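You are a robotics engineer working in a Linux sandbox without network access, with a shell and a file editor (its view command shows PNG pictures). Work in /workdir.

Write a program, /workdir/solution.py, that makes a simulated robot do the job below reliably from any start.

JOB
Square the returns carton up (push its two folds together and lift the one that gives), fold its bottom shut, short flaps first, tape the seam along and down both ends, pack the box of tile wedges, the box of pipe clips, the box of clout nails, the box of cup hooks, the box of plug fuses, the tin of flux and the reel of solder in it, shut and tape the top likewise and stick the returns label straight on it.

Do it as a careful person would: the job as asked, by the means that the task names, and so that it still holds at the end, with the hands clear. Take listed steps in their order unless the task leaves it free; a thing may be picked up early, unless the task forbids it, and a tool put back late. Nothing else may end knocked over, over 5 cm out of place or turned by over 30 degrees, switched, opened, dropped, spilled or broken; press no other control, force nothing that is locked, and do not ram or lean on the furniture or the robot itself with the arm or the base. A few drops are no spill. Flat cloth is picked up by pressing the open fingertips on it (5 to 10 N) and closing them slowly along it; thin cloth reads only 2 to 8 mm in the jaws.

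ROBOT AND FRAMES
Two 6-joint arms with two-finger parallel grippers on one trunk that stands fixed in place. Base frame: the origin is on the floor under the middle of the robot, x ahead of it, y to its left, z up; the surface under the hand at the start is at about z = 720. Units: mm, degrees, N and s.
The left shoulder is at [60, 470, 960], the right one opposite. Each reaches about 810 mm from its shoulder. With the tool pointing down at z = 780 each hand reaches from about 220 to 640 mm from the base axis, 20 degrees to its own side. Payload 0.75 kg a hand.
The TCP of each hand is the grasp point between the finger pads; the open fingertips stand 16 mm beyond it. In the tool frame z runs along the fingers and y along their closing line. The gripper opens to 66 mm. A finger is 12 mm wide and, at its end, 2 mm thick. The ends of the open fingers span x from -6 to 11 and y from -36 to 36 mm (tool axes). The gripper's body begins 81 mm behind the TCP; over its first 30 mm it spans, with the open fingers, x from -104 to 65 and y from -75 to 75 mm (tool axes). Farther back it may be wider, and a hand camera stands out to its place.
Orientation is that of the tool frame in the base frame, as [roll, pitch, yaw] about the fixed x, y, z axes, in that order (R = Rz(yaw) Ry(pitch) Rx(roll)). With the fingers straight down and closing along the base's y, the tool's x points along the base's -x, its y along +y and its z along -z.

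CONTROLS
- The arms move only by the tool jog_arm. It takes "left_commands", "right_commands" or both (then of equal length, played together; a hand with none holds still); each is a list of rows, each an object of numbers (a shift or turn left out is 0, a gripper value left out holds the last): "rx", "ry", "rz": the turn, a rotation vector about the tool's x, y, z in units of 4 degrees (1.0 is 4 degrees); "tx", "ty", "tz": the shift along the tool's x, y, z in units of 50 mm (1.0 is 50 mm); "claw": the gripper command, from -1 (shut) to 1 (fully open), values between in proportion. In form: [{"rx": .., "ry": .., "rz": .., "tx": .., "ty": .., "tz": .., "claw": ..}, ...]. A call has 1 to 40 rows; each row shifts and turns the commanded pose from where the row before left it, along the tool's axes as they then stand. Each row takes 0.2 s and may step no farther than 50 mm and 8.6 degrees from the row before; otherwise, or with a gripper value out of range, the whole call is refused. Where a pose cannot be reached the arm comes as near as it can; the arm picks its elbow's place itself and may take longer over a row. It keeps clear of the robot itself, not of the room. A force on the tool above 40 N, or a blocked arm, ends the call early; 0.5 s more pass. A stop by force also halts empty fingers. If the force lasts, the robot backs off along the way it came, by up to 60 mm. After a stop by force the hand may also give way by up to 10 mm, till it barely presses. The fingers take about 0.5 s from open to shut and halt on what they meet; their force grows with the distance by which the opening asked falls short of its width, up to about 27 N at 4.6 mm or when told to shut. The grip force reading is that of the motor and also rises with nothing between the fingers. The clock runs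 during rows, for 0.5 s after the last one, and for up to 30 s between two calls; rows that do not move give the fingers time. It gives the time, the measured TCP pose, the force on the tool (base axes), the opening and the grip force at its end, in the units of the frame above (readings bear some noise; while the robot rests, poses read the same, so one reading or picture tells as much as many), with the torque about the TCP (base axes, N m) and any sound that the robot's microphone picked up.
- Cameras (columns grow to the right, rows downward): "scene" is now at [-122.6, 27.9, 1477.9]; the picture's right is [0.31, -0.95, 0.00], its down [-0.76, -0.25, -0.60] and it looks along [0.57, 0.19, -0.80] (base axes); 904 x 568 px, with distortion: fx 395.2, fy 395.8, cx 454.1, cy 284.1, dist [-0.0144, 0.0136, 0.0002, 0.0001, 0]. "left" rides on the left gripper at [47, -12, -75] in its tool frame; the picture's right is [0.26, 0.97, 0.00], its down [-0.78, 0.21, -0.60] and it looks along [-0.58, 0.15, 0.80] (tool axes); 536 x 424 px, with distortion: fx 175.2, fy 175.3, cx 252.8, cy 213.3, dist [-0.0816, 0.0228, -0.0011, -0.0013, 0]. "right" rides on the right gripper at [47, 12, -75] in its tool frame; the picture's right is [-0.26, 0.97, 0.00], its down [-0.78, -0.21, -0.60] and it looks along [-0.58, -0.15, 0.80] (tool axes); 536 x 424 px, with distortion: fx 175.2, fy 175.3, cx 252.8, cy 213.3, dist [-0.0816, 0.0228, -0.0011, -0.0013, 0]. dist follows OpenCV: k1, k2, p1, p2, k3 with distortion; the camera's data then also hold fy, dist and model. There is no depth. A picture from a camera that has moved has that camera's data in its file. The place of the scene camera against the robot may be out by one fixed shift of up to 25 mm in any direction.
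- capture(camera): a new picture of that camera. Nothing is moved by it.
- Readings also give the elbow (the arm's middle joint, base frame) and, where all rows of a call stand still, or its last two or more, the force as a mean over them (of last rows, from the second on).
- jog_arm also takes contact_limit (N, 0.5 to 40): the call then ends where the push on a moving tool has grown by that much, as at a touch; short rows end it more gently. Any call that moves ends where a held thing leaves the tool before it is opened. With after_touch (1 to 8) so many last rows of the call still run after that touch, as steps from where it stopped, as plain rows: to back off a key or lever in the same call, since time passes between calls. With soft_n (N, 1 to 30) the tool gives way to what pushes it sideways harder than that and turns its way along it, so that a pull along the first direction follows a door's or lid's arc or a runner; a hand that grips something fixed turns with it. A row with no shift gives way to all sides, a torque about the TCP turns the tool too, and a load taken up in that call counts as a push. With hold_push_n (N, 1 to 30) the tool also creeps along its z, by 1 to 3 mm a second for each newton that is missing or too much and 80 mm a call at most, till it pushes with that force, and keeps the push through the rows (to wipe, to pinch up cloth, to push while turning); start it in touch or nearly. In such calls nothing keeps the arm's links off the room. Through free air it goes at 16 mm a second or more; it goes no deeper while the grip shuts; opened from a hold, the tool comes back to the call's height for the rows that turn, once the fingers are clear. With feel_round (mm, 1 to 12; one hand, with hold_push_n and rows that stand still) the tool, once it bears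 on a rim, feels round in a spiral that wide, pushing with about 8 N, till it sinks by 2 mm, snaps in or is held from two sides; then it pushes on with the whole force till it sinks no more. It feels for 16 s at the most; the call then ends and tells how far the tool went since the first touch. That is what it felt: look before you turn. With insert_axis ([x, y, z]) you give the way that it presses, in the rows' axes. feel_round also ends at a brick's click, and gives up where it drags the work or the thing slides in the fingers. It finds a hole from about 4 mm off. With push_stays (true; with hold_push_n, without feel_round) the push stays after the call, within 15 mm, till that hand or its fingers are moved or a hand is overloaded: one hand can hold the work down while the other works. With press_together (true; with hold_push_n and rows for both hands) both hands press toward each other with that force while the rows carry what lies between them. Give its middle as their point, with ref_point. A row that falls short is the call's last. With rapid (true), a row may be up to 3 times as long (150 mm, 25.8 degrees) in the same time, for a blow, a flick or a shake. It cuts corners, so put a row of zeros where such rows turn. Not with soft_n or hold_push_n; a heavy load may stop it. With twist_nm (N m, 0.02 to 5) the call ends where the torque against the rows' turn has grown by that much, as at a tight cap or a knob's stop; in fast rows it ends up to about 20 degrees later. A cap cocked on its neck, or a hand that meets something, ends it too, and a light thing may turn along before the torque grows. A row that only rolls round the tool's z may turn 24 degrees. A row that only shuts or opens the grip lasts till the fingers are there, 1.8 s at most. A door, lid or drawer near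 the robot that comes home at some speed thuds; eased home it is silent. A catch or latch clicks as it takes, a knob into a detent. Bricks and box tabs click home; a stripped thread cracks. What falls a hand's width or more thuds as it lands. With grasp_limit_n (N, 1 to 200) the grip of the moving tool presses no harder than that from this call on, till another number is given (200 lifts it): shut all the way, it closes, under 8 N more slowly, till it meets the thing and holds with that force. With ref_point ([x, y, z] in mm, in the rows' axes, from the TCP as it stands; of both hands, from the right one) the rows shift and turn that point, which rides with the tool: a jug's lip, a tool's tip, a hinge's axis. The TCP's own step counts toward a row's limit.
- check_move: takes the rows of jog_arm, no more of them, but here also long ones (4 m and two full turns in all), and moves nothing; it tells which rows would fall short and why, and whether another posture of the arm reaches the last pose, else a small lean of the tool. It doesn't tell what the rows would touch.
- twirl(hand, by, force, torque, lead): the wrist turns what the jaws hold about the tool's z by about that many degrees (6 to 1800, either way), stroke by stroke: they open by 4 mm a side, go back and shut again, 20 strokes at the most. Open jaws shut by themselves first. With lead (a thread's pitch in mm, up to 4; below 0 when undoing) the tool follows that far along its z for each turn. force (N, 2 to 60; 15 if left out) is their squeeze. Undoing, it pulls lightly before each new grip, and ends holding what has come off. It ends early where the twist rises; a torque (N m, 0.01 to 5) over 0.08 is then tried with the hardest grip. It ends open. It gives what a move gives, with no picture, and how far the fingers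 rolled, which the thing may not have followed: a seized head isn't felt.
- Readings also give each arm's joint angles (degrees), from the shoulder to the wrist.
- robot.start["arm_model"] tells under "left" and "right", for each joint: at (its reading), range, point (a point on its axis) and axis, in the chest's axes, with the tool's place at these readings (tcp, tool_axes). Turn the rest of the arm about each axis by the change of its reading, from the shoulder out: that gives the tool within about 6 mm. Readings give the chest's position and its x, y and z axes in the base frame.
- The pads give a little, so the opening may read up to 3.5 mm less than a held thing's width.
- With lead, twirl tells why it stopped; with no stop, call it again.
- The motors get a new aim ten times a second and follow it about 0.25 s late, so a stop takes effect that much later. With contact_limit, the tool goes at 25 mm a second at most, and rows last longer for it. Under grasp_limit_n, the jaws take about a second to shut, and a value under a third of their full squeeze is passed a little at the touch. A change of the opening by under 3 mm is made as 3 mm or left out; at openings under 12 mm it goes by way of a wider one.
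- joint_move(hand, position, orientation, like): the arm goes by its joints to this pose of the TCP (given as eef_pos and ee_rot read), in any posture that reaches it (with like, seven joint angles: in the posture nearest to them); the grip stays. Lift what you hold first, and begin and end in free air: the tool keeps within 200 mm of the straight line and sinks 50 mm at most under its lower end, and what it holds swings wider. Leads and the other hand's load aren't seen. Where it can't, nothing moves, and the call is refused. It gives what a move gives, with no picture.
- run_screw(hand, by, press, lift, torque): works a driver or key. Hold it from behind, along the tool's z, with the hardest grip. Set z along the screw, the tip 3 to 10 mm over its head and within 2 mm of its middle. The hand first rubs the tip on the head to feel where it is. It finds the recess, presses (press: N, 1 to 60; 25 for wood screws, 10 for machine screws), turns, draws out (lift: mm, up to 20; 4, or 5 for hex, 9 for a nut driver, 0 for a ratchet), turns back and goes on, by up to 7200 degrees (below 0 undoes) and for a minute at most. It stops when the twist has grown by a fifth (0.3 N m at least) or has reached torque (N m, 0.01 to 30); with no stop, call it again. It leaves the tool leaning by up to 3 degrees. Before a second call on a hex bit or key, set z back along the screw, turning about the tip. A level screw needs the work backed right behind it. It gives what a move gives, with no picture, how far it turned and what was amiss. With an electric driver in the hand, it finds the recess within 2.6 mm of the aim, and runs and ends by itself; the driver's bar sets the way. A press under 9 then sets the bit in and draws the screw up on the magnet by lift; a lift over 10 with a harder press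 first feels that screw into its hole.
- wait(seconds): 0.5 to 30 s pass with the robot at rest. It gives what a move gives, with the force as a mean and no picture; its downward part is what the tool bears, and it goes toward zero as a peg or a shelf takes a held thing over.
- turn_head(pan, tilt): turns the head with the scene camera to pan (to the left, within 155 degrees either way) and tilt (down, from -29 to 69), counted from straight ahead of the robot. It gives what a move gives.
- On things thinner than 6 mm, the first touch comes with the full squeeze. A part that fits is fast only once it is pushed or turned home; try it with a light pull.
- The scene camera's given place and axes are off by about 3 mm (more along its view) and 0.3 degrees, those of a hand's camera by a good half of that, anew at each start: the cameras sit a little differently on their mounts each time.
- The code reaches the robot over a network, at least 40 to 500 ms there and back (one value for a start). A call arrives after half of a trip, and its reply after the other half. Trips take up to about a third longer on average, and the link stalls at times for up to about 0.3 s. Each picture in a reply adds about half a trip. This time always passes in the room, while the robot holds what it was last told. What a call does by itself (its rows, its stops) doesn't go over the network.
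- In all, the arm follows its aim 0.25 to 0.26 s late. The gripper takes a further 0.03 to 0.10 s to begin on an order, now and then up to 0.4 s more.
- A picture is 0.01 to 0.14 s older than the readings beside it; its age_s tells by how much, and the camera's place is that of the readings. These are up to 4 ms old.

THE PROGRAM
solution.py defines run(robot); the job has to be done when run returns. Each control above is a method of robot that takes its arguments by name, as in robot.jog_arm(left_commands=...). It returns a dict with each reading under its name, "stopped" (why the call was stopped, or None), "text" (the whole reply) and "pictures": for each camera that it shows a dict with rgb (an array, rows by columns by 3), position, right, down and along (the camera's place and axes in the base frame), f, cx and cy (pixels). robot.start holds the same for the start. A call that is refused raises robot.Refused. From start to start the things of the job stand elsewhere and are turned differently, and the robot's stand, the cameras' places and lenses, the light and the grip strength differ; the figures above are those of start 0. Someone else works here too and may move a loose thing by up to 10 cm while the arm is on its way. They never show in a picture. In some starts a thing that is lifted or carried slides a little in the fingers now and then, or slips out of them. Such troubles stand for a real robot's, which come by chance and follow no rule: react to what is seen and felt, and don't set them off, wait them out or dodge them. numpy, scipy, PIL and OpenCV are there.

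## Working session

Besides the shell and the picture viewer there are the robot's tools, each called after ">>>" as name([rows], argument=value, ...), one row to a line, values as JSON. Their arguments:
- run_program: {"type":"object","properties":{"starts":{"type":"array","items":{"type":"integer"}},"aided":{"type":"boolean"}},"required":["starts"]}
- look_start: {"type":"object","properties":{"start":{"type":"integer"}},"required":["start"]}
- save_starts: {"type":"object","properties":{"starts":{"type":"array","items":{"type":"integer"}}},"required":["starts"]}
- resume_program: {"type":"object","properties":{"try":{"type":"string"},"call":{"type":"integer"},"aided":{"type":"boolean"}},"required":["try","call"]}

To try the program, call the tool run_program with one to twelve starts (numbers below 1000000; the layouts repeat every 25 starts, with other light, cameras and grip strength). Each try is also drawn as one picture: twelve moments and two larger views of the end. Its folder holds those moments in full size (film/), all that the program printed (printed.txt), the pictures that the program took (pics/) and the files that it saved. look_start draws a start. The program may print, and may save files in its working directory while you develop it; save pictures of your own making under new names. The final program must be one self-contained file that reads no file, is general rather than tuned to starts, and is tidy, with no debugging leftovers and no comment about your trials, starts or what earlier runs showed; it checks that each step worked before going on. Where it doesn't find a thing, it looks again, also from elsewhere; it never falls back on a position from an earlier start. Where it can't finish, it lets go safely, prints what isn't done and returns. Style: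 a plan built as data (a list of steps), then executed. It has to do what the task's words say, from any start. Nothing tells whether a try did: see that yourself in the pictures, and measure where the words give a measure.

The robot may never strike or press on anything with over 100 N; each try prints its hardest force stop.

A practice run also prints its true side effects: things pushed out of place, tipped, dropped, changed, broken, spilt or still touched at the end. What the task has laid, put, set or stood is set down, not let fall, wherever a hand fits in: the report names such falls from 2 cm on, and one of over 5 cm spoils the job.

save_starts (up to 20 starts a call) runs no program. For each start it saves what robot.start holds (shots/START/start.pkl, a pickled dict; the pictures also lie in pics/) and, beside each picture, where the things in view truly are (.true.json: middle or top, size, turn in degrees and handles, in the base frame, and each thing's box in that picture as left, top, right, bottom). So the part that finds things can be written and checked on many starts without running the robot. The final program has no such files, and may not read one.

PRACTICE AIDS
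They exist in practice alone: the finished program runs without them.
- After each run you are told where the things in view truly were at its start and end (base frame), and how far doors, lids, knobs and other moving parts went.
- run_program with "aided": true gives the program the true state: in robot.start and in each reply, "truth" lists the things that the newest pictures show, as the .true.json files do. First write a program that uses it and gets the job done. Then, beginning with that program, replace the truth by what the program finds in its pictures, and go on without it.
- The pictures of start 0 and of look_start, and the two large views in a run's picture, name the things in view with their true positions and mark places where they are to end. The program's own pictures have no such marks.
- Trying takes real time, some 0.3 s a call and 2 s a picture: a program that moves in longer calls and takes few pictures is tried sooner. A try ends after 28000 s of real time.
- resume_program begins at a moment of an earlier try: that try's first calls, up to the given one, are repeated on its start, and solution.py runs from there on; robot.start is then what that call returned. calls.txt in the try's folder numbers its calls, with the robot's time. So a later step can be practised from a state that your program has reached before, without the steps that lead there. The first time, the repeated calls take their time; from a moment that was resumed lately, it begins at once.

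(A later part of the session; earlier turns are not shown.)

>>> run_program(starts=[280,281,282,283,284,285,286,287,288,290,291,293])

```text
start 280: the program ran to its end; ended at 1454 s after 460 calls; force stops 0; side effects: none; picture: runs/122_start280/film.png
truly, at the start (base frame, mm): returns carton middle [400.0, -37.0, 722.0], turned -97.0 degrees; box of tile wedges middle [615.0, 43.0, 738.0], turned -129.0 degrees; returns carton inside top [356.0, -32.0, 808.0], turned -97.0 degrees; box of pipe clips middle [320.0, 167.0, 737.0], turned -139.0 degrees; box of clout nails middle [586.0, 309.0, 736.0], turned 122.0 degrees; box of cup hooks middle [317.0, 308.0, 734.0], turned -72.0 degrees; box of plug fuses middle [472.0, 145.0, 731.0], turned 38.0 degrees; tin of flux middle [469.0, 293.0, 737.0], turned 11.0 degrees; reel of solder middle [569.0, 188.0, 734.0], turned 49.0 degrees; returns label middle [695.0, -368.0, 795.0], turned -98.0 degrees; returns carton back bottom flap middle [286.0, -194.0, 732.0], turned to 0.0 degrees (shut 90.0, open 0.0); returns carton back wall middle [379.0, -206.0, 732.0], turned to 178.0 degrees (shut 90.0, open 0.0); returns carton left bottom flap middle [315.0, 9.0, 729.0], turned to 0.0 degrees (shut 90.0, open 0.0); returns carton front bottom flap middle [307.0, -26.0, 722.0], turned to 0.0 degrees (shut 90.0, open 0.0); returns carton left wall middle [404.0, -3.0, 729.0], turned to 2.0 degrees (shut 90.0, open 0.0); returns carton back top flap middle [472.0, -218.0, 732.0], turned to 0.0 degrees (shut 90.0, open 0.0)
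truly, at the end (base frame, mm): returns carton middle [450.0, 19.0, 772.0], turned -28.0 degrees; reel of solder middle [431.0, -27.0, 767.0], turned 50.0 degrees; returns label middle [394.0, -100.0, 825.0], turned -118.0 degrees; red tape gun middle [469.0, -490.0, 749.0], turned 11.0 degrees; returns carton back wall middle [375.0, -137.0, 772.0], turned to 92.3 degrees (shut 90.0, open 0.0); returns carton back top flap middle [395.0, -99.0, 823.0], turned to 90.1 degrees (shut 90.0, open 0.0)
truly, parts that move: returns carton back bottom flap turns from 90 (shut) to 0 (open) degrees: 0 at the start, -2.6 to 90.3 on the way, 90 at the end; returns carton back wall turns from 90 (shut) to 0 (open) degrees: 178 at the start, 45 to 178 on the way, 92.3 at the end; returns carton left bottom flap turns from 90 (shut) to 0 (open) degrees: 0 at the start, 0 to 147.8 on the way, 89.7 at the end; returns carton front bottom flap turns from 90 (shut) to 0 (open) degrees: 0 at the start, -1.5 to 90.3 on the way, 90 at the end; returns carton left wall turns from 90 (shut) to 0 (open) degrees: 2 at the start, 2 to 135 on the way, 87.7 at the end; returns carton back top flap turns from 90 (shut) to 0 (open) degrees: 0 at the start, -0.9 to 90.3 on the way, 90.1 at the end; returns carton left top flap turns from 90 (shut) to 0 (open) degrees: 0 at the start, 0 to 160.3 on the way, 97.9 at the end; returns carton front top flap turns from 90 (shut) to 0 (open) degrees: 0 at the start, -0.3 to 90.5 on the way, 90.2 at the end
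The job is done.

start 281: the program ran to its end; ended at 1315 s after 446 calls; force stops 0; side effects: none; picture: runs/122_start281/film.png
truly, at the start (base frame, mm): returns carton middle [345.0, -14.0, 722.0], turned -77.0 degrees; box of tile wedges middle [584.0, 88.0, 738.0], turned -154.0 degrees; returns carton inside top [302.0, -23.0, 808.0], turned -77.0 degrees; box of pipe clips middle [259.0, 320.0, 737.0], turned 113.0 degrees; box of clout nails middle [599.0, 366.0, 736.0], turned -23.0 degrees; box of cup hooks middle [328.0, 235.0, 734.0], turned 177.0 degrees; box of plug fuses middle [609.0, 182.0, 731.0], turned -41.0 degrees; tin of flux middle [491.0, 168.0, 737.0], turned -167.0 degrees; reel of solder middle [365.0, 347.0, 734.0], turned -87.0 degrees; returns label middle [640.0, -264.0, 795.0], turned -83.0 degrees; returns carton back wall middle [383.0, -179.0, 732.0], turned to 178.0 degrees (shut 90.0, open 0.0); returns carton left wall middle [337.0, 21.0, 729.0], turned to 2.0 degrees (shut 90.0, open 0.0); returns carton front bottom flap middle [254.0, -34.0, 722.0], turned to 0.0 degrees (shut 90.0, open 0.0); returns carton back bottom flap middle [291.0, -200.0, 732.0], turned to 0.0 degrees (shut 90.0, open 0.0); returns carton left bottom flap middle [250.0, 1.0, 729.0], turned to 0.0 degrees (shut 90.0, open 0.0); returns carton front top flap middle [437.0, 7.0, 722.0], turned to 0.0 degrees (shut 90.0, open 0.0)
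truly, at the end (base frame, mm): returns carton middle [443.0, 20.0, 772.0], turned -28.0 degrees; reel of solder middle [425.0, -22.0, 767.0], turned -73.0 degrees; returns label middle [387.0, -95.0, 825.0], turned -118.0 degrees; red tape gun middle [425.0, -425.0, 749.0], turned 12.0 degrees; returns carton back wall middle [368.0, -136.0, 772.0], turned to 92.3 degrees (shut 90.0, open 0.0); returns carton back top flap middle [388.0, -98.0, 823.0], turned to 90.1 degrees (shut 90.0, open 0.0)
truly, parts that move: returns carton back wall turns from 90 (shut) to 0 (open) degrees: 178 at the start, 45 to 178 on the way, 92.3 at the end; returns carton left wall turns from 90 (shut) to 0 (open) degrees: 2 at the start, 2 to 135 on the way, 87.7 at the end; returns carton front bottom flap turns from 90 (shut) to 0 (open) degrees: 0 at the start, -1.5 to 90.3 on the way, 90 at the end; returns carton back bottom flap turns from 90 (shut) to 0 (open) degrees: 0 at the start, -6.1 to 90.3 on the way, 90 at the end; returns carton left bottom flap turns from 90 (shut) to 0 (open) degrees: 0 at the start, 0 to 151.2 on the way, 89.7 at the end; returns carton front top flap turns from 90 (shut) to 0 (open) degrees: 0 at the start, 0 to 90.5 on the way, 90.2 at the end; returns carton left top flap turns from 90 (shut) to 0 (open) degrees: 0 at the start, 0 to 160.3 on the way, 97.9 at the end; returns carton back top flap turns from 90 (shut) to 0 (open) degrees: 0 at the start, -0.5 to 90.3 on the way, 90.1 at the end
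pack the reel of solder: the reel of solder is not where it was
The job is done.

start 282: the program ran to its end; ended at 1310 s after 449 calls; force stops 0; side effects: none; picture: runs/122_start282/film.png
truly, at the start (base frame, mm): returns carton middle [390.0, -75.0, 722.0], turned -90.0 degrees; box of tile wedges middle [391.0, 173.0, 738.0], turned -16.0 degrees; returns carton inside top [345.0, -75.0, 808.0], turned -90.0 degrees; box of pipe clips middle [247.0, 144.0, 737.0], turned -10.0 degrees; box of clout nails middle [556.0, 247.0, 736.0], turned 45.0 degrees; box of cup hooks middle [244.0, 295.0, 734.0], turned -54.0 degrees; box of plug fuses middle [572.0, -89.0, 731.0], turned -177.0 degrees; tin of flux middle [621.0, 72.0, 737.0], turned -66.0 degrees; reel of solder middle [452.0, 312.0, 734.0], turned -78.0 degrees; returns label middle [615.0, -395.0, 795.0], turned -90.0 degrees; returns carton left bottom flap middle [300.0, -40.0, 729.0], turned to 0.0 degrees (shut 90.0, open 0.0); returns carton left wall middle [390.0, -40.0, 729.0], turned to 2.0 degrees (shut 90.0, open 0.0); returns carton front bottom flap middle [296.0, -75.0, 722.0], turned to 0.0 degrees (shut 90.0, open 0.0); returns carton left top flap middle [480.0, -40.0, 729.0], turned to 0.0 degrees (shut 90.0, open 0.0); returns carton back wall middle [390.0, -245.0, 732.0], turned to 178.0 degrees (shut 90.0, open 0.0); returns carton back bottom flap middle [296.0, -245.0, 732.0], turned to 0.0 degrees (shut 90.0, open 0.0)
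truly, at the end (base frame, mm): returns carton middle [460.0, 18.0, 772.0], turned -28.0 degrees; reel of solder middle [438.0, -25.0, 767.0], turned -96.0 degrees; returns label middle [402.0, -100.0, 825.0], turned -118.0 degrees; red tape gun middle [423.0, -521.0, 749.0], turned 7.0 degrees; returns carton back wall middle [382.0, -137.0, 772.0], turned to 91.6 degrees (shut 90.0, open 0.0); returns carton back top flap middle [402.0, -99.0, 823.0], turned to 90.1 degrees (shut 90.0, open 0.0); label feeder middle [641.0, -395.0, 757.0], turned -90.0 degrees
truly, parts that move: returns carton left bottom flap turns from 90 (shut) to 0 (open) degrees: 0 at the start, 0 to 144.8 on the way, 89.9 at the end; returns carton left wall turns from 90 (shut) to 0 (open) degrees: 2 at the start, 2 to 135 on the way, 88.4 at the end; returns carton front bottom flap turns from 90 (shut) to 0 (open) degrees: 0 at the start, -1.5 to 90.3 on the way, 90 at the end; returns carton left top flap turns from 90 (shut) to 0 (open) degrees: 0 at the start, 0 to 156.8 on the way, 95.6 at the end; returns carton back wall turns from 90 (shut) to 0 (open) degrees: 178 at the start, 45 to 178 on the way, 91.6 at the end; returns carton back bottom flap turns from 90 (shut) to 0 (open) degrees: 0 at the start, -2.6 to 90.3 on the way, 90 at the end; returns carton back top flap turns from 90 (shut) to 0 (open) degrees: 0 at the start, -1.7 to 90.4 on the way, 90.1 at the end; returns carton front top flap turns from 90 (shut) to 0 (open) degrees: 0 at the start, -0.4 to 90.5 on the way, 90.2 at the end
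The job is done.

start 283: the program ran to its end; ended at 1384 s after 474 calls; force stops 0; side effects: none; picture: runs/122_start283/film.png
truly, at the start (base frame, mm): returns carton middle [372.0, -98.0, 722.0], turned -91.0 degrees; box of tile wedges middle [443.0, 284.0, 738.0], turned -164.0 degrees; returns carton inside top [328.0, -97.0, 808.0], turned -91.0 degrees; box of pipe clips middle [435.0, 168.0, 737.0], turned -147.0 degrees; box of clout nails middle [336.0, 195.0, 736.0], turned -84.0 degrees; box of cup hooks middle [266.0, 287.0, 734.0], turned 89.0 degrees; box of plug fuses middle [567.0, -187.0, 731.0], turned 175.0 degrees; tin of flux middle [539.0, 73.0, 737.0], turned 153.0 degrees; reel of solder middle [558.0, -84.0, 734.0], turned -64.0 degrees; returns label middle [670.0, -415.0, 795.0], turned -82.0 degrees; returns carton left wall middle [373.0, -62.0, 729.0], turned to 2.0 degrees (shut 90.0, open 0.0); returns carton left bottom flap middle [283.0, -61.0, 729.0], turned to 0.0 degrees (shut 90.0, open 0.0); returns carton front bottom flap middle [278.0, -96.0, 722.0], turned to 0.0 degrees (shut 90.0, open 0.0); returns carton left top flap middle [463.0, -64.0, 729.0], turned to 0.0 degrees (shut 90.0, open 0.0); returns carton front top flap middle [466.0, -99.0, 722.0], turned to 0.0 degrees (shut 90.0, open 0.0); returns carton back wall middle [370.0, -267.0, 732.0], turned to 178.0 degrees (shut 90.0, open 0.0)
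truly, at the end (base frame, mm): returns carton middle [446.0, 23.0, 772.0], turned -28.0 degrees; tin of flux middle [393.0, -96.0, 774.0], turned 168.0 degrees; returns label middle [390.0, -94.0, 825.0], turned -118.0 degrees; red tape gun middle [395.0, -514.0, 749.0], turned -7.0 degrees; returns carton back wall middle [370.0, -133.0, 772.0], turned to 92.3 degrees (shut 90.0, open 0.0)
truly, parts that move: returns carton left wall turns from 90 (shut) to 0 (open) degrees: 2 at the start, 2 to 134.7 on the way, 87.7 at the end; returns carton left bottom flap turns from 90 (shut) to 0 (open) degrees: 0 at the start, 0 to 143.7 on the way, 89.9 at the end; returns carton front bottom flap turns from 90 (shut) to 0 (open) degrees: 0 at the start, -1.5 to 90.3 on the way, 90 at the end; returns carton left top flap turns from 90 (shut) to 0 (open) degrees: 0 at the start, 0 to 159.3 on the way, 97.2 at the end; returns carton front top flap turns from 90 (shut) to 0 (open) degrees: 0 at the start, 0 to 90.4 on the way, 90.2 at the end; returns carton back wall turns from 90 (shut) to 0 (open) degrees: 178 at the start, 45.3 to 178 on the way, 92.3 at the end; returns carton back bottom flap turns from 90 (shut) to 0 (open) degrees: 0 at the start, -2.6 to 90.3 on the way, 90 at the end; returns carton back top flap turns from 90 (shut) to 0 (open) degrees: 0 at the start, -0.3 to 90.3 on the way, 90.1 at the end
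pack the box of tile wedges: the box of tile wedges is not where it was
The job is done.

start 284: the program ran to its end; ended at 1532 s after 504 calls; force stops 0; side effects: none; picture: runs/122_start284/film.png
truly, at the start (base frame, mm): returns carton middle [361.0, -6.0, 722.0], turned -98.0 degrees; box of tile wedges middle [408.0, 237.0, 738.0], turned -137.0 degrees; returns carton inside top [317.0, 0.0, 808.0], turned -98.0 degrees; box of pipe clips middle [299.0, 252.0, 737.0], turned -57.0 degrees; box of clout nails middle [656.0, 333.0, 736.0], turned -6.0 degrees; box of cup hooks middle [319.0, 357.0, 734.0], turned -81.0 degrees; box of plug fuses middle [549.0, 282.0, 731.0], turned 19.0 degrees; tin of flux middle [631.0, 163.0, 737.0], turned -97.0 degrees; reel of solder middle [519.0, 387.0, 734.0], turned 105.0 degrees; returns label middle [714.0, -248.0, 795.0], turned -80.0 degrees; returns carton back wall middle [338.0, -174.0, 732.0], turned to 178.0 degrees (shut 90.0, open 0.0); returns carton left wall middle [366.0, 29.0, 729.0], turned to 2.0 degrees (shut 90.0, open 0.0); returns carton back bottom flap middle [245.0, -161.0, 732.0], turned to 0.0 degrees (shut 90.0, open 0.0); returns carton front bottom flap middle [268.0, 7.0, 722.0], turned to 0.0 degrees (shut 90.0, open 0.0); returns carton left bottom flap middle [277.0, 41.0, 729.0], turned to 0.0 degrees (shut 90.0, open 0.0); returns carton back top flap middle [431.0, -187.0, 732.0], turned to 0.0 degrees (shut 90.0, open 0.0)
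truly, at the end (base frame, mm): returns carton middle [452.0, 15.0, 772.0], turned -28.0 degrees; reel of solder middle [436.0, -27.0, 767.0], turned 93.0 degrees; returns label middle [394.0, -100.0, 825.0], turned -118.0 degrees; red tape gun middle [462.0, -424.0, 749.0], turned 0.0 degrees; returns carton back wall middle [375.0, -141.0, 772.0], turned to 92.2 degrees (shut 90.0, open 0.0); returns carton back top flap middle [395.0, -103.0, 823.0], turned to 90.1 degrees (shut 90.0, open 0.0)
truly, parts that move: returns carton back wall turns from 90 (shut) to 0 (open) degrees: 178 at the start, 45 to 178 on the way, 92.2 at the end; returns carton left wall turns from 90 (shut) to 0 (open) degrees: 2 at the start, 2 to 135 on the way, 87.8 at the end; returns carton back bottom flap turns from 90 (shut) to 0 (open) degrees: 0 at the start, -5.2 to 90.4 on the way, 90 at the end; returns carton front bottom flap turns from 90 (shut) to 0 (open) degrees: 0 at the start, -1.5 to 90.4 on the way, 90 at the end; returns carton left bottom flap turns from 90 (shut) to 0 (open) degrees: 0 at the start, 0 to 141.9 on the way, 89.7 at the end; returns carton back top flap turns from 90 (shut) to 0 (open) degrees: 0 at the start, -1.2 to 90.3 on the way, 90.1 at the end; returns carton left top flap turns from 90 (shut) to 0 (open) degrees: 0 at the start, 0 to 158.4 on the way, 96.6 at the end; returns carton front top flap turns from 90 (shut) to 0 (open) degrees: 0 at the start, 0 to 90.5 on the way, 90.2 at the end
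tape the bottom: the tape does not cover the seam
tape the top: the tape does not run down the far end
The job is done.

start 285: the program ran to its end; ended at 1346 s after 467 calls; force stops 0; side effects: none; picture: runs/122_start285/film.png
truly, at the start (base frame, mm): returns carton middle [338.0, -8.0, 722.0], turned -86.0 degrees; box of tile wedges middle [307.0, 243.0, 738.0], turned -95.0 degrees; returns carton inside top [294.0, -11.0, 808.0], turned -86.0 degrees; box of pipe clips middle [432.0, 203.0, 737.0], turned 48.0 degrees; box of clout nails middle [536.0, 195.0, 736.0], turned -7.0 degrees; box of cup hooks middle [483.0, 312.0, 734.0], turned 109.0 degrees; box of plug fuses middle [530.0, 86.0, 731.0], turned -154.0 degrees; tin of flux middle [564.0, 305.0, 737.0], turned -2.0 degrees; reel of solder middle [528.0, -105.0, 734.0], turned -30.0 degrees; returns label middle [668.0, -308.0, 795.0], turned -93.0 degrees; returns carton left wall middle [336.0, 27.0, 729.0], turned to 2.0 degrees (shut 90.0, open 0.0); returns carton back wall middle [349.0, -177.0, 732.0], turned to 178.0 degrees (shut 90.0, open 0.0); returns carton front top flap middle [432.0, -2.0, 722.0], turned to 0.0 degrees (shut 90.0, open 0.0); returns carton front bottom flap middle [245.0, -14.0, 722.0], turned to 0.0 degrees (shut 90.0, open 0.0); returns carton left top flap middle [426.0, 33.0, 729.0], turned to 0.0 degrees (shut 90.0, open 0.0); returns carton left bottom flap middle [246.0, 21.0, 729.0], turned to 0.0 degrees (shut 90.0, open 0.0)
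truly, at the end (base frame, mm): returns carton middle [453.0, 23.0, 772.0], turned -27.0 degrees; tin of flux middle [395.0, -101.0, 774.0], turned -4.0 degrees; returns label middle [395.0, -95.0, 825.0], turned -117.0 degrees; red tape gun middle [437.0, -482.0, 749.0], turned 18.0 degrees; returns carton back wall middle [378.0, -134.0, 772.0], turned to 91.9 degrees (shut 90.0, open 0.0); returns carton back top flap middle [398.0, -96.0, 823.0], turned to 90.0 degrees (shut 90.0, open 0.0)
truly, parts that move: returns carton left wall turns from 90 (shut) to 0 (open) degrees: 2 at the start, 2 to 134.8 on the way, 88.1 at the end; returns carton back wall turns from 90 (shut) to 0 (open) degrees: 178 at the start, 45.2 to 178 on the way, 91.9 at the end; returns carton front top flap turns from 90 (shut) to 0 (open) degrees: 0 at the start, -0.5 to 90.4 on the way, 90.2 at the end; returns carton front bottom flap turns from 90 (shut) to 0 (open) degrees: 0 at the start, -1.5 to 90.3 on the way, 90 at the end; returns carton left top flap turns from 90 (shut) to 0 (open) degrees: 0 at the start, 0 to 150.6 on the way, 91.8 at the end; returns carton left bottom flap turns from 90 (shut) to 0 (open) degrees: 0 at the start, 0 to 149 on the way, 89.7 at the end; returns carton back bottom flap turns from 90 (shut) to 0 (open) degrees: 0 at the start, -4.1 to 90.3 on the way, 90 at the end; returns carton back top flap turns from 90 (shut) to 0 (open) degrees: 0 at the start, -1.8 to 90.3 on the way, 90 at the end
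tape the bottom: stopped in row 9 (right hand): the held thing left the tool; the commanded pose is now the measured one
The job is done.

start 286: the program ran to its end; ended at 1465 s after 431 calls; force stops 0; side effects: none; picture: runs/122_start286/film.png
truly, at the start (base frame, mm): returns carton middle [390.0, 25.0, 722.0], turned -90.0 degrees; box of tile wedges middle [380.0, 254.0, 738.0], turned 63.0 degrees; returns carton inside top [345.0, 25.0, 808.0], turned -90.0 degrees; box of pipe clips middle [248.0, 321.0, 737.0], turned -22.0 degrees; box of clout nails middle [630.0, 210.0, 736.0], turned -164.0 degrees; box of cup hooks middle [412.0, 352.0, 734.0], turned 86.0 degrees; box of plug fuses middle [451.0, 235.0, 731.0], turned -90.0 degrees; tin of flux middle [520.0, 316.0, 737.0], turned 109.0 degrees; reel of solder middle [331.0, 413.0, 734.0], turned -147.0 degrees; returns label middle [615.0, -295.0, 795.0], turned -90.0 degrees; returns carton front bottom flap middle [296.0, 25.0, 722.0], turned to 0.0 degrees (shut 90.0, open 0.0); returns carton back bottom flap middle [296.0, -145.0, 732.0], turned to 0.0 degrees (shut 90.0, open 0.0); returns carton left bottom flap middle [300.0, 60.0, 729.0], turned to 0.0 degrees (shut 90.0, open 0.0); returns carton back wall middle [390.0, -145.0, 732.0], turned to 178.0 degrees (shut 90.0, open 0.0); returns carton left wall middle [390.0, 60.0, 729.0], turned to 2.0 degrees (shut 90.0, open 0.0); returns carton front top flap middle [484.0, 25.0, 722.0], turned to 0.0 degrees (shut 90.0, open 0.0)
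truly, at the end (base frame, mm): returns carton middle [452.0, 20.0, 772.0], turned -28.0 degrees; reel of solder middle [427.0, -26.0, 772.0], turned -165.0 degrees; returns label middle [395.0, -100.0, 825.0], turned -118.0 degrees; red tape gun middle [425.0, -421.0, 749.0], turned 7.0 degrees; returns carton back wall middle [376.0, -137.0, 772.0], turned to 92.3 degrees (shut 90.0, open 0.0); returns carton back top flap middle [397.0, -99.0, 823.0], turned to 90.0 degrees (shut 90.0, open 0.0)
truly, parts that move: returns carton front bottom flap turns from 90 (shut) to 0 (open) degrees: 0 at the start, -1.5 to 90.4 on the way, 90 at the end; returns carton back bottom flap turns from 90 (shut) to 0 (open) degrees: 0 at the start, -3.7 to 90.3 on the way, 90 at the end; returns carton left bottom flap turns from 90 (shut) to 0 (open) degrees: 0 at the start, 0 to 146 on the way, 89.7 at the end; returns carton back wall turns from 90 (shut) to 0 (open) degrees: 178 at the start, 45 to 178 on the way, 92.3 at the end; returns carton left wall turns from 90 (shut) to 0 (open) degrees: 2 at the start, 2 to 135 on the way, 87.7 at the end; returns carton front top flap turns from 90 (shut) to 0 (open) degrees: 0 at the start, 0 to 90.4 on the way, 90.2 at the end; returns carton left top flap turns from 90 (shut) to 0 (open) degrees: 0 at the start, 0 to 155.5 on the way, 94.9 at the end; returns carton back top flap turns from 90 (shut) to 0 (open) degrees: 0 at the start, -0.1 to 90.3 on the way, 90 at the end
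The job is done.

start 287: the program ran to its end; ended at 1305 s after 447 calls; force stops 0; side effects: none; picture: runs/122_start287/film.png
truly, at the start (base frame, mm): returns carton middle [422.0, 46.0, 722.0], turned -93.0 degrees; box of tile wedges middle [459.0, 268.0, 738.0], turned -73.0 degrees; returns carton inside top [377.0, 49.0, 808.0], turned -93.0 degrees; box of pipe clips middle [554.0, 226.0, 737.0], turned -12.0 degrees; box of clout nails middle [416.0, 372.0, 736.0], turned -121.0 degrees; box of cup hooks middle [324.0, 243.0, 734.0], turned 69.0 degrees; box of plug fuses middle [665.0, 193.0, 731.0], turned 44.0 degrees; tin of flux middle [569.0, 326.0, 737.0], turned -125.0 degrees; reel of solder middle [660.0, 293.0, 734.0], turned 88.0 degrees; returns label middle [693.0, -279.0, 795.0], turned -55.0 degrees; returns carton back bottom flap middle [318.0, -118.0, 732.0], turned to 0.0 degrees (shut 90.0, open 0.0); returns carton front bottom flap middle [328.0, 52.0, 722.0], turned to 0.0 degrees (shut 90.0, open 0.0); returns carton back wall middle [412.0, -124.0, 732.0], turned to 178.0 degrees (shut 90.0, open 0.0); returns carton left bottom flap middle [334.0, 86.0, 729.0], turned to 0.0 degrees (shut 90.0, open 0.0); returns carton left wall middle [424.0, 81.0, 729.0], turned to 2.0 degrees (shut 90.0, open 0.0); returns carton back top flap middle [505.0, -129.0, 732.0], turned to 0.0 degrees (shut 90.0, open 0.0)
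truly, at the end (base frame, mm): returns carton middle [453.0, 25.0, 772.0], turned -27.0 degrees; reel of solder middle [436.0, -24.0, 767.0], turned 75.0 degrees; returns label middle [401.0, -95.0, 825.0], turned -117.0 degrees; red tape gun middle [453.0, -341.0, 749.0], turned -8.0 degrees; returns carton back wall middle [379.0, -133.0, 772.0], turned to 92.3 degrees (shut 90.0, open 0.0); returns carton back top flap middle [399.0, -94.0, 823.0], turned to 90.0 degrees (shut 90.0, open 0.0)
truly, parts that move: returns carton back bottom flap turns from 90 (shut) to 0 (open) degrees: 0 at the start, -4.8 to 90.3 on the way, 90 at the end; returns carton front bottom flap turns from 90 (shut) to 0 (open) degrees: 0 at the start, -1.5 to 90.3 on the way, 90 at the end; returns carton back wall turns from 90 (shut) to 0 (open) degrees: 178 at the start, 45 to 178 on the way, 92.3 at the end; returns carton left bottom flap turns from 90 (shut) to 0 (open) degrees: 0 at the start, 0 to 143.4 on the way, 89.7 at the end; returns carton left wall turns from 90 (shut) to 0 (open) degrees: 2 at the start, 2 to 135 on the way, 87.7 at the end; returns carton back top flap turns from 90 (shut) to 0 (open) degrees: 0 at the start, -0.3 to 90.3 on the way, 90 at the end; returns carton left top flap turns from 90 (shut) to 0 (open) degrees: 0 at the start, 0 to 155.7 on the way, 94.9 at the end; returns carton front top flap turns from 90 (shut) to 0 (open) degrees: 0 at the start, -0.2 to 90.4 on the way, 90.2 at the end
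clear the working room: the box of cup hooks is not where it was
The job is done.

start 288: the program ran to its end; ended at 1335 s after 451 calls; force stops 0; side effects: none; picture: runs/122_start288/film.png
truly, at the start (base frame, mm): returns carton middle [420.0, -94.0, 722.0], turned -105.0 degrees; box of tile wedges middle [274.0, 129.0, 738.0], turned 123.0 degrees; returns carton inside top [377.0, -82.0, 808.0], turned -105.0 degrees; box of pipe clips middle [385.0, 271.0, 737.0], turned -141.0 degrees; box of clout nails middle [612.0, 283.0, 736.0], turned -97.0 degrees; box of cup hooks middle [255.0, 258.0, 734.0], turned 52.0 degrees; box of plug fuses middle [516.0, 266.0, 731.0], turned 97.0 degrees; tin of flux middle [373.0, 170.0, 737.0], turned 97.0 degrees; reel of solder middle [620.0, -99.0, 734.0], turned -152.0 degrees; returns label middle [621.0, -388.0, 795.0], turned -91.0 degrees; returns carton left bottom flap middle [342.0, -36.0, 729.0], turned to 0.0 degrees (shut 90.0, open 0.0); returns carton front bottom flap middle [329.0, -69.0, 722.0], turned to 0.0 degrees (shut 90.0, open 0.0); returns carton left wall middle [429.0, -60.0, 729.0], turned to 2.0 degrees (shut 90.0, open 0.0); returns carton back bottom flap middle [285.0, -233.0, 732.0], turned to 0.0 degrees (shut 90.0, open 0.0); returns carton back wall middle [376.0, -258.0, 732.0], turned to 178.0 degrees (shut 90.0, open 0.0); returns carton left top flap middle [516.0, -83.0, 729.0], turned to 0.0 degrees (shut 90.0, open 0.0)
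truly, at the end (base frame, mm): returns carton middle [452.0, 18.0, 772.0], turned -28.0 degrees; tin of flux middle [392.0, -102.0, 774.0], turned 123.0 degrees; returns label middle [396.0, -103.0, 825.0], turned -118.0 degrees; red tape gun middle [485.0, -543.0, 749.0], turned -1.0 degrees; returns carton back wall middle [376.0, -138.0, 772.0], turned to 92.3 degrees (shut 90.0, open 0.0); returns carton back top flap middle [397.0, -100.0, 823.0], turned to 90.0 degrees (shut 90.0, open 0.0)
truly, parts that move: returns carton left bottom flap turns from 90 (shut) to 0 (open) degrees: 0 at the start, 0 to 144.1 on the way, 89.7 at the end; returns carton front bottom flap turns from 90 (shut) to 0 (open) degrees: 0 at the start, -1.5 to 90.3 on the way, 90 at the end; returns carton left wall turns from 90 (shut) to 0 (open) degrees: 2 at the start, 2 to 135 on the way, 87.7 at the end; returns carton back bottom flap turns from 90 (shut) to 0 (open) degrees: 0 at the start, -5.7 to 90.3 on the way, 90 at the end; returns carton back wall turns from 90 (shut) to 0 (open) degrees: 178 at the start, 45 to 178 on the way, 92.3 at the end; returns carton left top flap turns from 90 (shut) to 0 (open) degrees: 0 at the start, 0 to 151.5 on the way, 92.4 at the end; returns carton back top flap turns from 90 (shut) to 0 (open) degrees: 0 at the start, -0.3 to 90.3 on the way, 90 at the end; returns carton front top flap turns from 90 (shut) to 0 (open) degrees: 0 at the start, 0 to 90.3 on the way, 90.2 at the end
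clear the working room: the box of tile wedges is not where it was
The job is done.

start 290: the program ran to its end; ended at 1499 s after 504 calls; force stops 0; side effects: none; picture: runs/122_start290/film.png
truly, at the start (base frame, mm): box of tile wedges middle [451.0, 180.0, 738.0], turned -92.0 degrees; returns carton inside top [375.0, -99.0, 808.0], turned -83.0 degrees; box of pipe clips middle [295.0, 149.0, 737.0], turned 84.0 degrees; box of clout nails middle [360.0, 250.0, 736.0], turned -52.0 degrees; box of cup hooks middle [540.0, 240.0, 734.0], turned -95.0 degrees; box of plug fuses middle [493.0, 84.0, 731.0], turned -50.0 degrees; tin of flux middle [600.0, 119.0, 737.0], turned 157.0 degrees; reel of solder middle [648.0, -125.0, 734.0], turned 95.0 degrees; returns label middle [666.0, -359.0, 795.0], turned -75.0 degrees; returns carton back bottom flap middle [346.0, -273.0, 732.0], turned to 0.0 degrees (shut 90.0, open 0.0); returns carton back wall middle [439.0, -262.0, 732.0], turned to 178.0 degrees (shut 90.0, open 0.0); returns carton front bottom flap middle [326.0, -104.0, 722.0], turned to 0.0 degrees (shut 90.0, open 0.0); returns carton left bottom flap middle [326.0, -69.0, 729.0], turned to 0.0 degrees (shut 90.0, open 0.0); returns carton left wall middle [415.0, -59.0, 729.0], turned to 2.0 degrees (shut 90.0, open 0.0); returns carton back top flap middle [532.0, -251.0, 732.0], turned to 0.0 degrees (shut 90.0, open 0.0); returns carton front top flap middle [512.0, -83.0, 722.0], turned to 0.0 degrees (shut 90.0, open 0.0)
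truly, at the end (base frame, mm): returns carton middle [457.0, 25.0, 772.0], turned -27.0 degrees; tin of flux middle [406.0, -96.0, 774.0], turned 156.0 degrees; returns label middle [406.0, -93.0, 825.0], turned -116.0 degrees; red tape gun middle [486.0, -553.0, 749.0], turned 1.0 degrees; returns carton back wall middle [384.0, -133.0, 772.0], turned to 92.3 degrees (shut 90.0, open 0.0)
truly, parts that move: returns carton back bottom flap turns from 90 (shut) to 0 (open) degrees: 0 at the start, -2.8 to 90.3 on the way, 90 at the end; returns carton back wall turns from 90 (shut) to 0 (open) degrees: 178 at the start, 45 to 178 on the way, 92.3 at the end; returns carton front bottom flap turns from 90 (shut) to 0 (open) degrees: 0 at the start, -1.5 to 90.3 on the way, 90 at the end; returns carton left bottom flap turns from 90 (shut) to 0 (open) degrees: 0 at the start, 0 to 146.2 on the way, 89.9 at the end; returns carton left wall turns from 90 (shut) to 0 (open) degrees: 2 at the start, 2 to 135 on the way, 87.7 at the end; returns carton back top flap turns from 90 (shut) to 0 (open) degrees: 0 at the start, -0.2 to 90.3 on the way, 90 at the end; returns carton front top flap turns from 90 (shut) to 0 (open) degrees: 0 at the start, -0.4 to 90.4 on the way, 90.2 at the end; returns carton left top flap turns from 90 (shut) to 0 (open) degrees: 0 at the start, 0 to 153.3 on the way, 93.4 at the end
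tape the bottom: the tape does not run down the far end
pack the reel of solder: the reel of solder is not where it was
The job is done.

start 291: the program ran to its end; ended at 1443 s after 477 calls; force stops 0; side effects: none; picture: runs/122_start291/film.png
truly, at the start (base frame, mm): box of tile wedges middle [465.0, 189.0, 738.0], turned 95.0 degrees; returns carton inside top [440.0, -3.0, 808.0], turned -103.0 degrees; box of pipe clips middle [465.0, 291.0, 737.0], turned 89.0 degrees; box of clout nails middle [584.0, 360.0, 736.0], turned -86.0 degrees; box of cup hooks middle [390.0, 379.0, 734.0], turned -78.0 degrees; box of plug fuses middle [668.0, 128.0, 731.0], turned 16.0 degrees; tin of flux middle [565.0, 212.0, 737.0], turned 64.0 degrees; reel of solder middle [665.0, 318.0, 734.0], turned 141.0 degrees; returns label middle [688.0, -267.0, 795.0], turned -99.0 degrees; returns carton front bottom flap middle [392.0, 8.0, 722.0], turned to 0.0 degrees (shut 90.0, open 0.0); returns carton left bottom flap middle [403.0, 41.0, 729.0], turned to 0.0 degrees (shut 90.0, open 0.0); returns carton back bottom flap middle [355.0, -158.0, 732.0], turned to 0.0 degrees (shut 90.0, open 0.0); returns carton left wall middle [491.0, 22.0, 729.0], turned to 2.0 degrees (shut 90.0, open 0.0); returns carton back wall middle [447.0, -179.0, 732.0], turned to 178.0 degrees (shut 90.0, open 0.0); returns carton left top flap middle [579.0, 2.0, 729.0], turned to 0.0 degrees (shut 90.0, open 0.0); returns carton front top flap middle [575.0, -33.0, 722.0], turned to 0.0 degrees (shut 90.0, open 0.0)
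truly, at the end (base frame, mm): returns carton middle [450.0, 21.0, 772.0], turned -28.0 degrees; reel of solder middle [435.0, -25.0, 767.0], turned 126.0 degrees; returns label middle [391.0, -95.0, 825.0], turned -118.0 degrees; red tape gun middle [605.0, -437.0, 749.0], turned -3.0 degrees; returns carton back wall middle [375.0, -136.0, 772.0], turned to 92.3 degrees (shut 90.0, open 0.0)
truly, parts that move: returns carton front bottom flap turns from 90 (shut) to 0 (open) degrees: 0 at the start, -1.5 to 90.3 on the way, 90 at the end; returns carton left bottom flap turns from 90 (shut) to 0 (open) degrees: 0 at the start, 0 to 147.3 on the way, 89.7 at the end; returns carton back bottom flap turns from 90 (shut) to 0 (open) degrees: 0 at the start, -6.5 to 90.3 on the way, 90 at the end; returns carton left wall turns from 90 (shut) to 0 (open) degrees: 2 at the start, 2 to 135 on the way, 87.7 at the end; returns carton back wall turns from 90 (shut) to 0 (open) degrees: 178 at the start, 45 to 178 on the way, 92.3 at the end; returns carton left top flap turns from 90 (shut) to 0 (open) degrees: 0 at the start, 0 to 155 on the way, 94.5 at the end; returns carton front top flap turns from 90 (shut) to 0 (open) degrees: 0 at the start, -0.5 to 90.4 on the way, 90.2 at the end; returns carton back top flap turns from 90 (shut) to 0 (open) degrees: 0 at the start, -0.9 to 90.3 on the way, 90.1 at the end
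square the carton up: the folds have not given
The job is done.

start 293: the program ran to its end; ended at 1275 s after 443 calls; force stops 0; side effects: none; picture: runs/122_start293/film.png
truly, at the start (base frame, mm): returns carton middle [477.0, 30.0, 722.0], turned -101.0 degrees; box of tile wedges middle [655.0, 295.0, 738.0], turned -176.0 degrees; returns carton inside top [433.0, 38.0, 808.0], turned -101.0 degrees; box of pipe clips middle [316.0, 328.0, 737.0], turned 131.0 degrees; box of clout nails middle [403.0, 447.0, 736.0], turned 36.0 degrees; box of cup hooks middle [502.0, 398.0, 734.0], turned -58.0 degrees; box of plug fuses middle [588.0, 413.0, 731.0], turned -121.0 degrees; tin of flux middle [677.0, 173.0, 737.0], turned 131.0 degrees; reel of solder middle [512.0, 298.0, 734.0], turned 117.0 degrees; returns label middle [665.0, -245.0, 795.0], turned -90.0 degrees; returns carton back bottom flap middle [354.0, -120.0, 732.0], turned to 0.0 degrees (shut 90.0, open 0.0); returns carton right bottom flap middle [351.0, -155.0, 725.0], turned to -0.0 degrees (shut 90.0, open 0.0); returns carton back wall middle [446.0, -137.0, 732.0], turned to 178.0 degrees (shut 90.0, open 0.0); returns carton front bottom flap middle [385.0, 47.0, 722.0], turned to 0.0 degrees (shut 90.0, open 0.0); returns carton left bottom flap middle [395.0, 81.0, 729.0], turned to 0.0 degrees (shut 90.0, open 0.0); returns carton left wall middle [484.0, 64.0, 729.0], turned to 2.0 degrees (shut 90.0, open 0.0)
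truly, at the end (base frame, mm): returns carton middle [446.0, 21.0, 772.0], turned -28.0 degrees; reel of solder middle [429.0, -26.0, 767.0], turned 98.0 degrees; returns label middle [390.0, -94.0, 825.0], turned -117.0 degrees; red tape gun middle [480.0, -367.0, 749.0], turned 6.0 degrees; returns carton back wall middle [371.0, -136.0, 772.0], turned to 92.3 degrees (shut 90.0, open 0.0); returns carton back top flap middle [391.0, -98.0, 823.0], turned to 90.1 degrees (shut 90.0, open 0.0)
truly, parts that move: returns carton back bottom flap turns from 90 (shut) to 0 (open) degrees: 0 at the start, -4.1 to 90.3 on the way, 90 at the end; returns carton right bottom flap turns from 90 (shut) to 0 (open) degrees: -0 at the start, -0 to 149.1 on the way, 89.8 at the end; returns carton back wall turns from 90 (shut) to 0 (open) degrees: 178 at the start, 45 to 178 on the way, 92.3 at the end; returns carton front bottom flap turns from 90 (shut) to 0 (open) degrees: 0 at the start, -1.5 to 90.3 on the way, 90 at the end; returns carton left bottom flap turns from 90 (shut) to 0 (open) degrees: 0 at the start, 0 to 147.2 on the way, 89.7 at the end; returns carton left wall turns from 90 (shut) to 0 (open) degrees: 2 at the start, 2 to 135 on the way, 87.7 at the end; returns carton left top flap turns from 90 (shut) to 0 (open) degrees: 0 at the start, 0 to 161.1 on the way, 98.4 at the end; returns carton front top flap turns from 90 (shut) to 0 (open) degrees: 0 at the start, -0.4 to 90.5 on the way, 90.2 at the end
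pack the box of pipe clips: the box of pipe clips is not where it was
The job is done.
```

```bash
cd /workdir; cp solution.py old/solution_run122.py; ls runs/122_start284 runs/122_start284/film; ls runs/122_start284/pics | grep png | tr '\n' ' '; head -5 runs/122_start284/calls.txt; cat w/pm.py; cat src/l_tape.py | sed -n 150,237p
```

```text
runs/122_start284:
calls.txt
film
film.png
pics
printed.txt
solution.py

runs/122_start284/film:
00_0s.png
01_104s.png
02_360s.png
03_571s.png
04_840s.png
05_970s.png
06_1045s.png
07_1178s.png
08_1309s.png
09_1444s.png
10_1520s.png
11_1532s.png
000_left.png 000_right.png 000_scene.png 007_scene.png 009_left.png 012_left.png 014_left.png 017_left.png 020_left.png 023_left.png 026_left.png 028_left.png 031_left.png 033_left.png 036_left.png 039_left.png 043_right.png 045_right.png 048_right.png 051_right.png 054_right.png 057_right.png 060_right.png 062_right.png 065_right.png 067_right.png 070_right.png 072_right.png 075_scene.png 076_scene.png 077_scene.png 078_scene.png 079_scene.png 080_scene.png 081_scene.png 082_scene.png 083_scene.png 109_scene.png 112_left.png 114_scene.png 125_scene.png 126_scene.png 140_scene.png 145_scene.png 155_scene.png 156_scene.png 157_scene.png 163_right.png 166_right.png 172_scene.png 203_scene.png 204_scene.png 210_right.png 213_right.png 219_scene.png 250_scene.png 253_right.png 255_scene.png 266_scene.png 267_scene.png 269_left.png 271_left.png 281_scene.png 282_scene.png 285_left.png 287_left.png 298_scene.png 299_scene.png 302_left.png 304_left.png 314_scene.png 315_scene.png 318_left.png 320_left.png 330_scene.png 331_scene.png 334_left.png 336_left.png 346_scene.png 347_scene.png 350_left.png 352_left.png 362_scene.png 363_scene.png 366_left.png 368_left.png 378_scene.png 379_scene.png 385_scene.png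 393_scene.png 394_scene.png 395_scene.png 409_scene.png 419_scene.png 420_scene.png 421_scene.png 427_right.png 430_right.png 436_scene.png 463_scene.png 466_right.png 468_scene.png 473_right.png 476_right.png 481_scene.png 507_scene.png 510_right.png 512_scene.png 515_right.png 525_scene.png 526_scene.png 533_scene.png 534_scene.png 537_right.png 539_scene.png 541_right.png 1 1.4 s turn_head
2 3.4 s jog_arm
3 4.2 s joint_move
4 7.3 s jog_arm
5 8.1 s joint_move
# pm.py RUNDIR cols name[:x0,y0,x1,y1[,scale]]... -> w/m.jpg
import sys,cv2,numpy as np,glob
R=glob.glob('/workdir/runs/'+sys.argv[1])[-1]; cols=int(sys.argv[2]); ims=[]; crop=None
for a in sys.argv[3:]:
    n,_,c=a.partition(':')
    im=cv2.imread(sorted(glob.glob(f'{R}/pics/{n}*.png'))[0])
    if c: crop=[float(v) for v in c.split(',')]
    if crop:
        x0,y0,x1,y1=map(int,crop[:4]); s=crop[4] if len(crop)>4 else 1
        im=cv2.resize(im[y0:y1,x0:x1],None,fx=s,fy=s,interpolation=cv2.INTER_CUBIC)
    im=(255*(im/255.)**0.75).astype(np.uint8); cv2.putText(im,n,(3,14),0,0.5,(0,255,255),1); ims.append(im)
H=max(i.shape[0] for i in ims); W=max(i.shape[1] for i in ims); ims=[cv2.copyMakeBorder(i,0,H-i.shape[0],0,W-i.shape[1],0) for i in ims]
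while len(ims)%cols: ims.append(ims[0]*0)
im=np.vstack([np.hstack(ims[i:i+cols]) for i in range(0,len(ims),cols)]); cv2.imwrite('/workdir/w/m.jpg',im); print(im.shape)

def roll_down(bench, knot):
    """Runs the roller down a wall to a knot. Where it sticks, it is urged on harder."""
    for force in (0, 3, 6, 9):
        bench.follow(5, 3, right=[knot._replace(push=knot.push - force * Z)])
        if roller_miss(bench, Z) < 6:
            return


def end_tape(bench, knots):
    """Lays the tape along the top and down the near wall, and cuts it."""
    seam, wall = bench.carton.pose.R[:, 0], ON_NEAR_WALL - HOLDING
    bench.follow(6, 3, right=knots[1:wall + 1])
    knots = knots[wall:]
    for _ in range(2):
        knots = bear(bench, knots, -seam)[1:]
        roll_down(bench, knots[0])
    bench.follow(5, 3, right=knots[1:])


def tape(bench):
    carton = bench.carton
    keep_site(bench, 0 if carton.top == BOTTOM_UP else 2, bench.gun)
    blocks = bench.things(bench.gun)
    run = bench.plan('right', tape_stations(carton, blocks), turn=11, beside=[None], load=GUN_LOAD)
    first, holding, second = (bench.swept('right', run.knots[a:b], GUN_LOAD)
                              for a, b in ((0, HOLDING + 1), (HOLDING, HOLDING + 1), (HOLDING, None)))
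    press = bench.plan('left', straddle_stations(carton, blocks), want=35, beside=[None, None, None, first, holding])
    steady = bench.plan('left', steady_stations(carton, blocks), beside=[second])
    folds = dict(carton.folds)
    bench.reach_for(press)
    bench.tread([press], 1, 4, 8)
    carton.folds.update(dict.fromkeys(LONG, 90))
    try:
        take_gun(bench)
        bench.reach_for(run)
        knots = start_tape(bench, run)
    finally:
        carton.folds = folds
    bench.tread([press], 4, None, 12)
    bench.grip(left=SHUT)
    bench.approach(steady, [*blocks, carton.body()])
    bench.tread([steady], 1, None, 8)
    end_tape(bench, knots)
    bench.retreat(steady)
    bench.rest('left')
    put_back(bench, 'right')


def tape_cover(view, carton, points):
    """The share of some points on the seam's line at which the picture is more orange than to both sides of them."""
    def tint(offsets):
        samples = Samples(view, carton.pose @ (points[:, None] + np.array(offsets)[:, None] * Y + carton.top * Z))
        return np.median(samples.red - samples.blue, 1)

    return np.mean(tint(range(-12, 13, 4)) > np.maximum(tint(range(-66, -37, 4)), tint(range(38, 67, 4))) + 0.1)


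def check_tape(bench):
    carton, view = bench.carton, bench.look()
    carton.folds.update(dict.fromkeys(LONG, 90))
    bench.follow_carton(view)
    if tape_cover(view, carton, family(range(-114, 115, 4), (0,), (0,))) < 0.95:
        carton.folds.update(dict.fromkeys(LONG, SPRUNG))
        raise Trouble('the tape does not cover the seam')
    behind = bench.peek('right', carton.pose @ (-HALF_LENGTH, 0, carton.top - 30), -carton.pose.R[:, 0])
    for end, picture, x in (('near', view, HALF_LENGTH + 2), ('far', behind, -HALF_LENGTH - 2)):
        if tape_cover(picture, carton, family((x,), (0,), range(-38, -11, 2))) < 0.8:
            raise Trouble(f'the tape does not run down the {end} end')


def gun_misplaced(bench):
    """Whether the gun is seen to lie off its place, from above and from close by."""
    gun, view = bench.gun, bench.review(bench.gun)
    bench.find(gun, [view, *bench.look_at(gun.pose @ gun.middle)])
    return norm(gun.pose @ gun.middle - bench.gun_home @ gun.middle) > 28 or gun.pose.angle_to(bench.gun_home) > 16


def settle_gun(bench):
    """Sets the gun in its place once more if it has come to lie off it."""
    if gun_misplaced(bench):
        take_gun(bench)
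        put_back(bench, 'right')


def check_gun(bench):
    if gun_misplaced(bench):
        raise Trouble('the tape gun is not back in its place')
```

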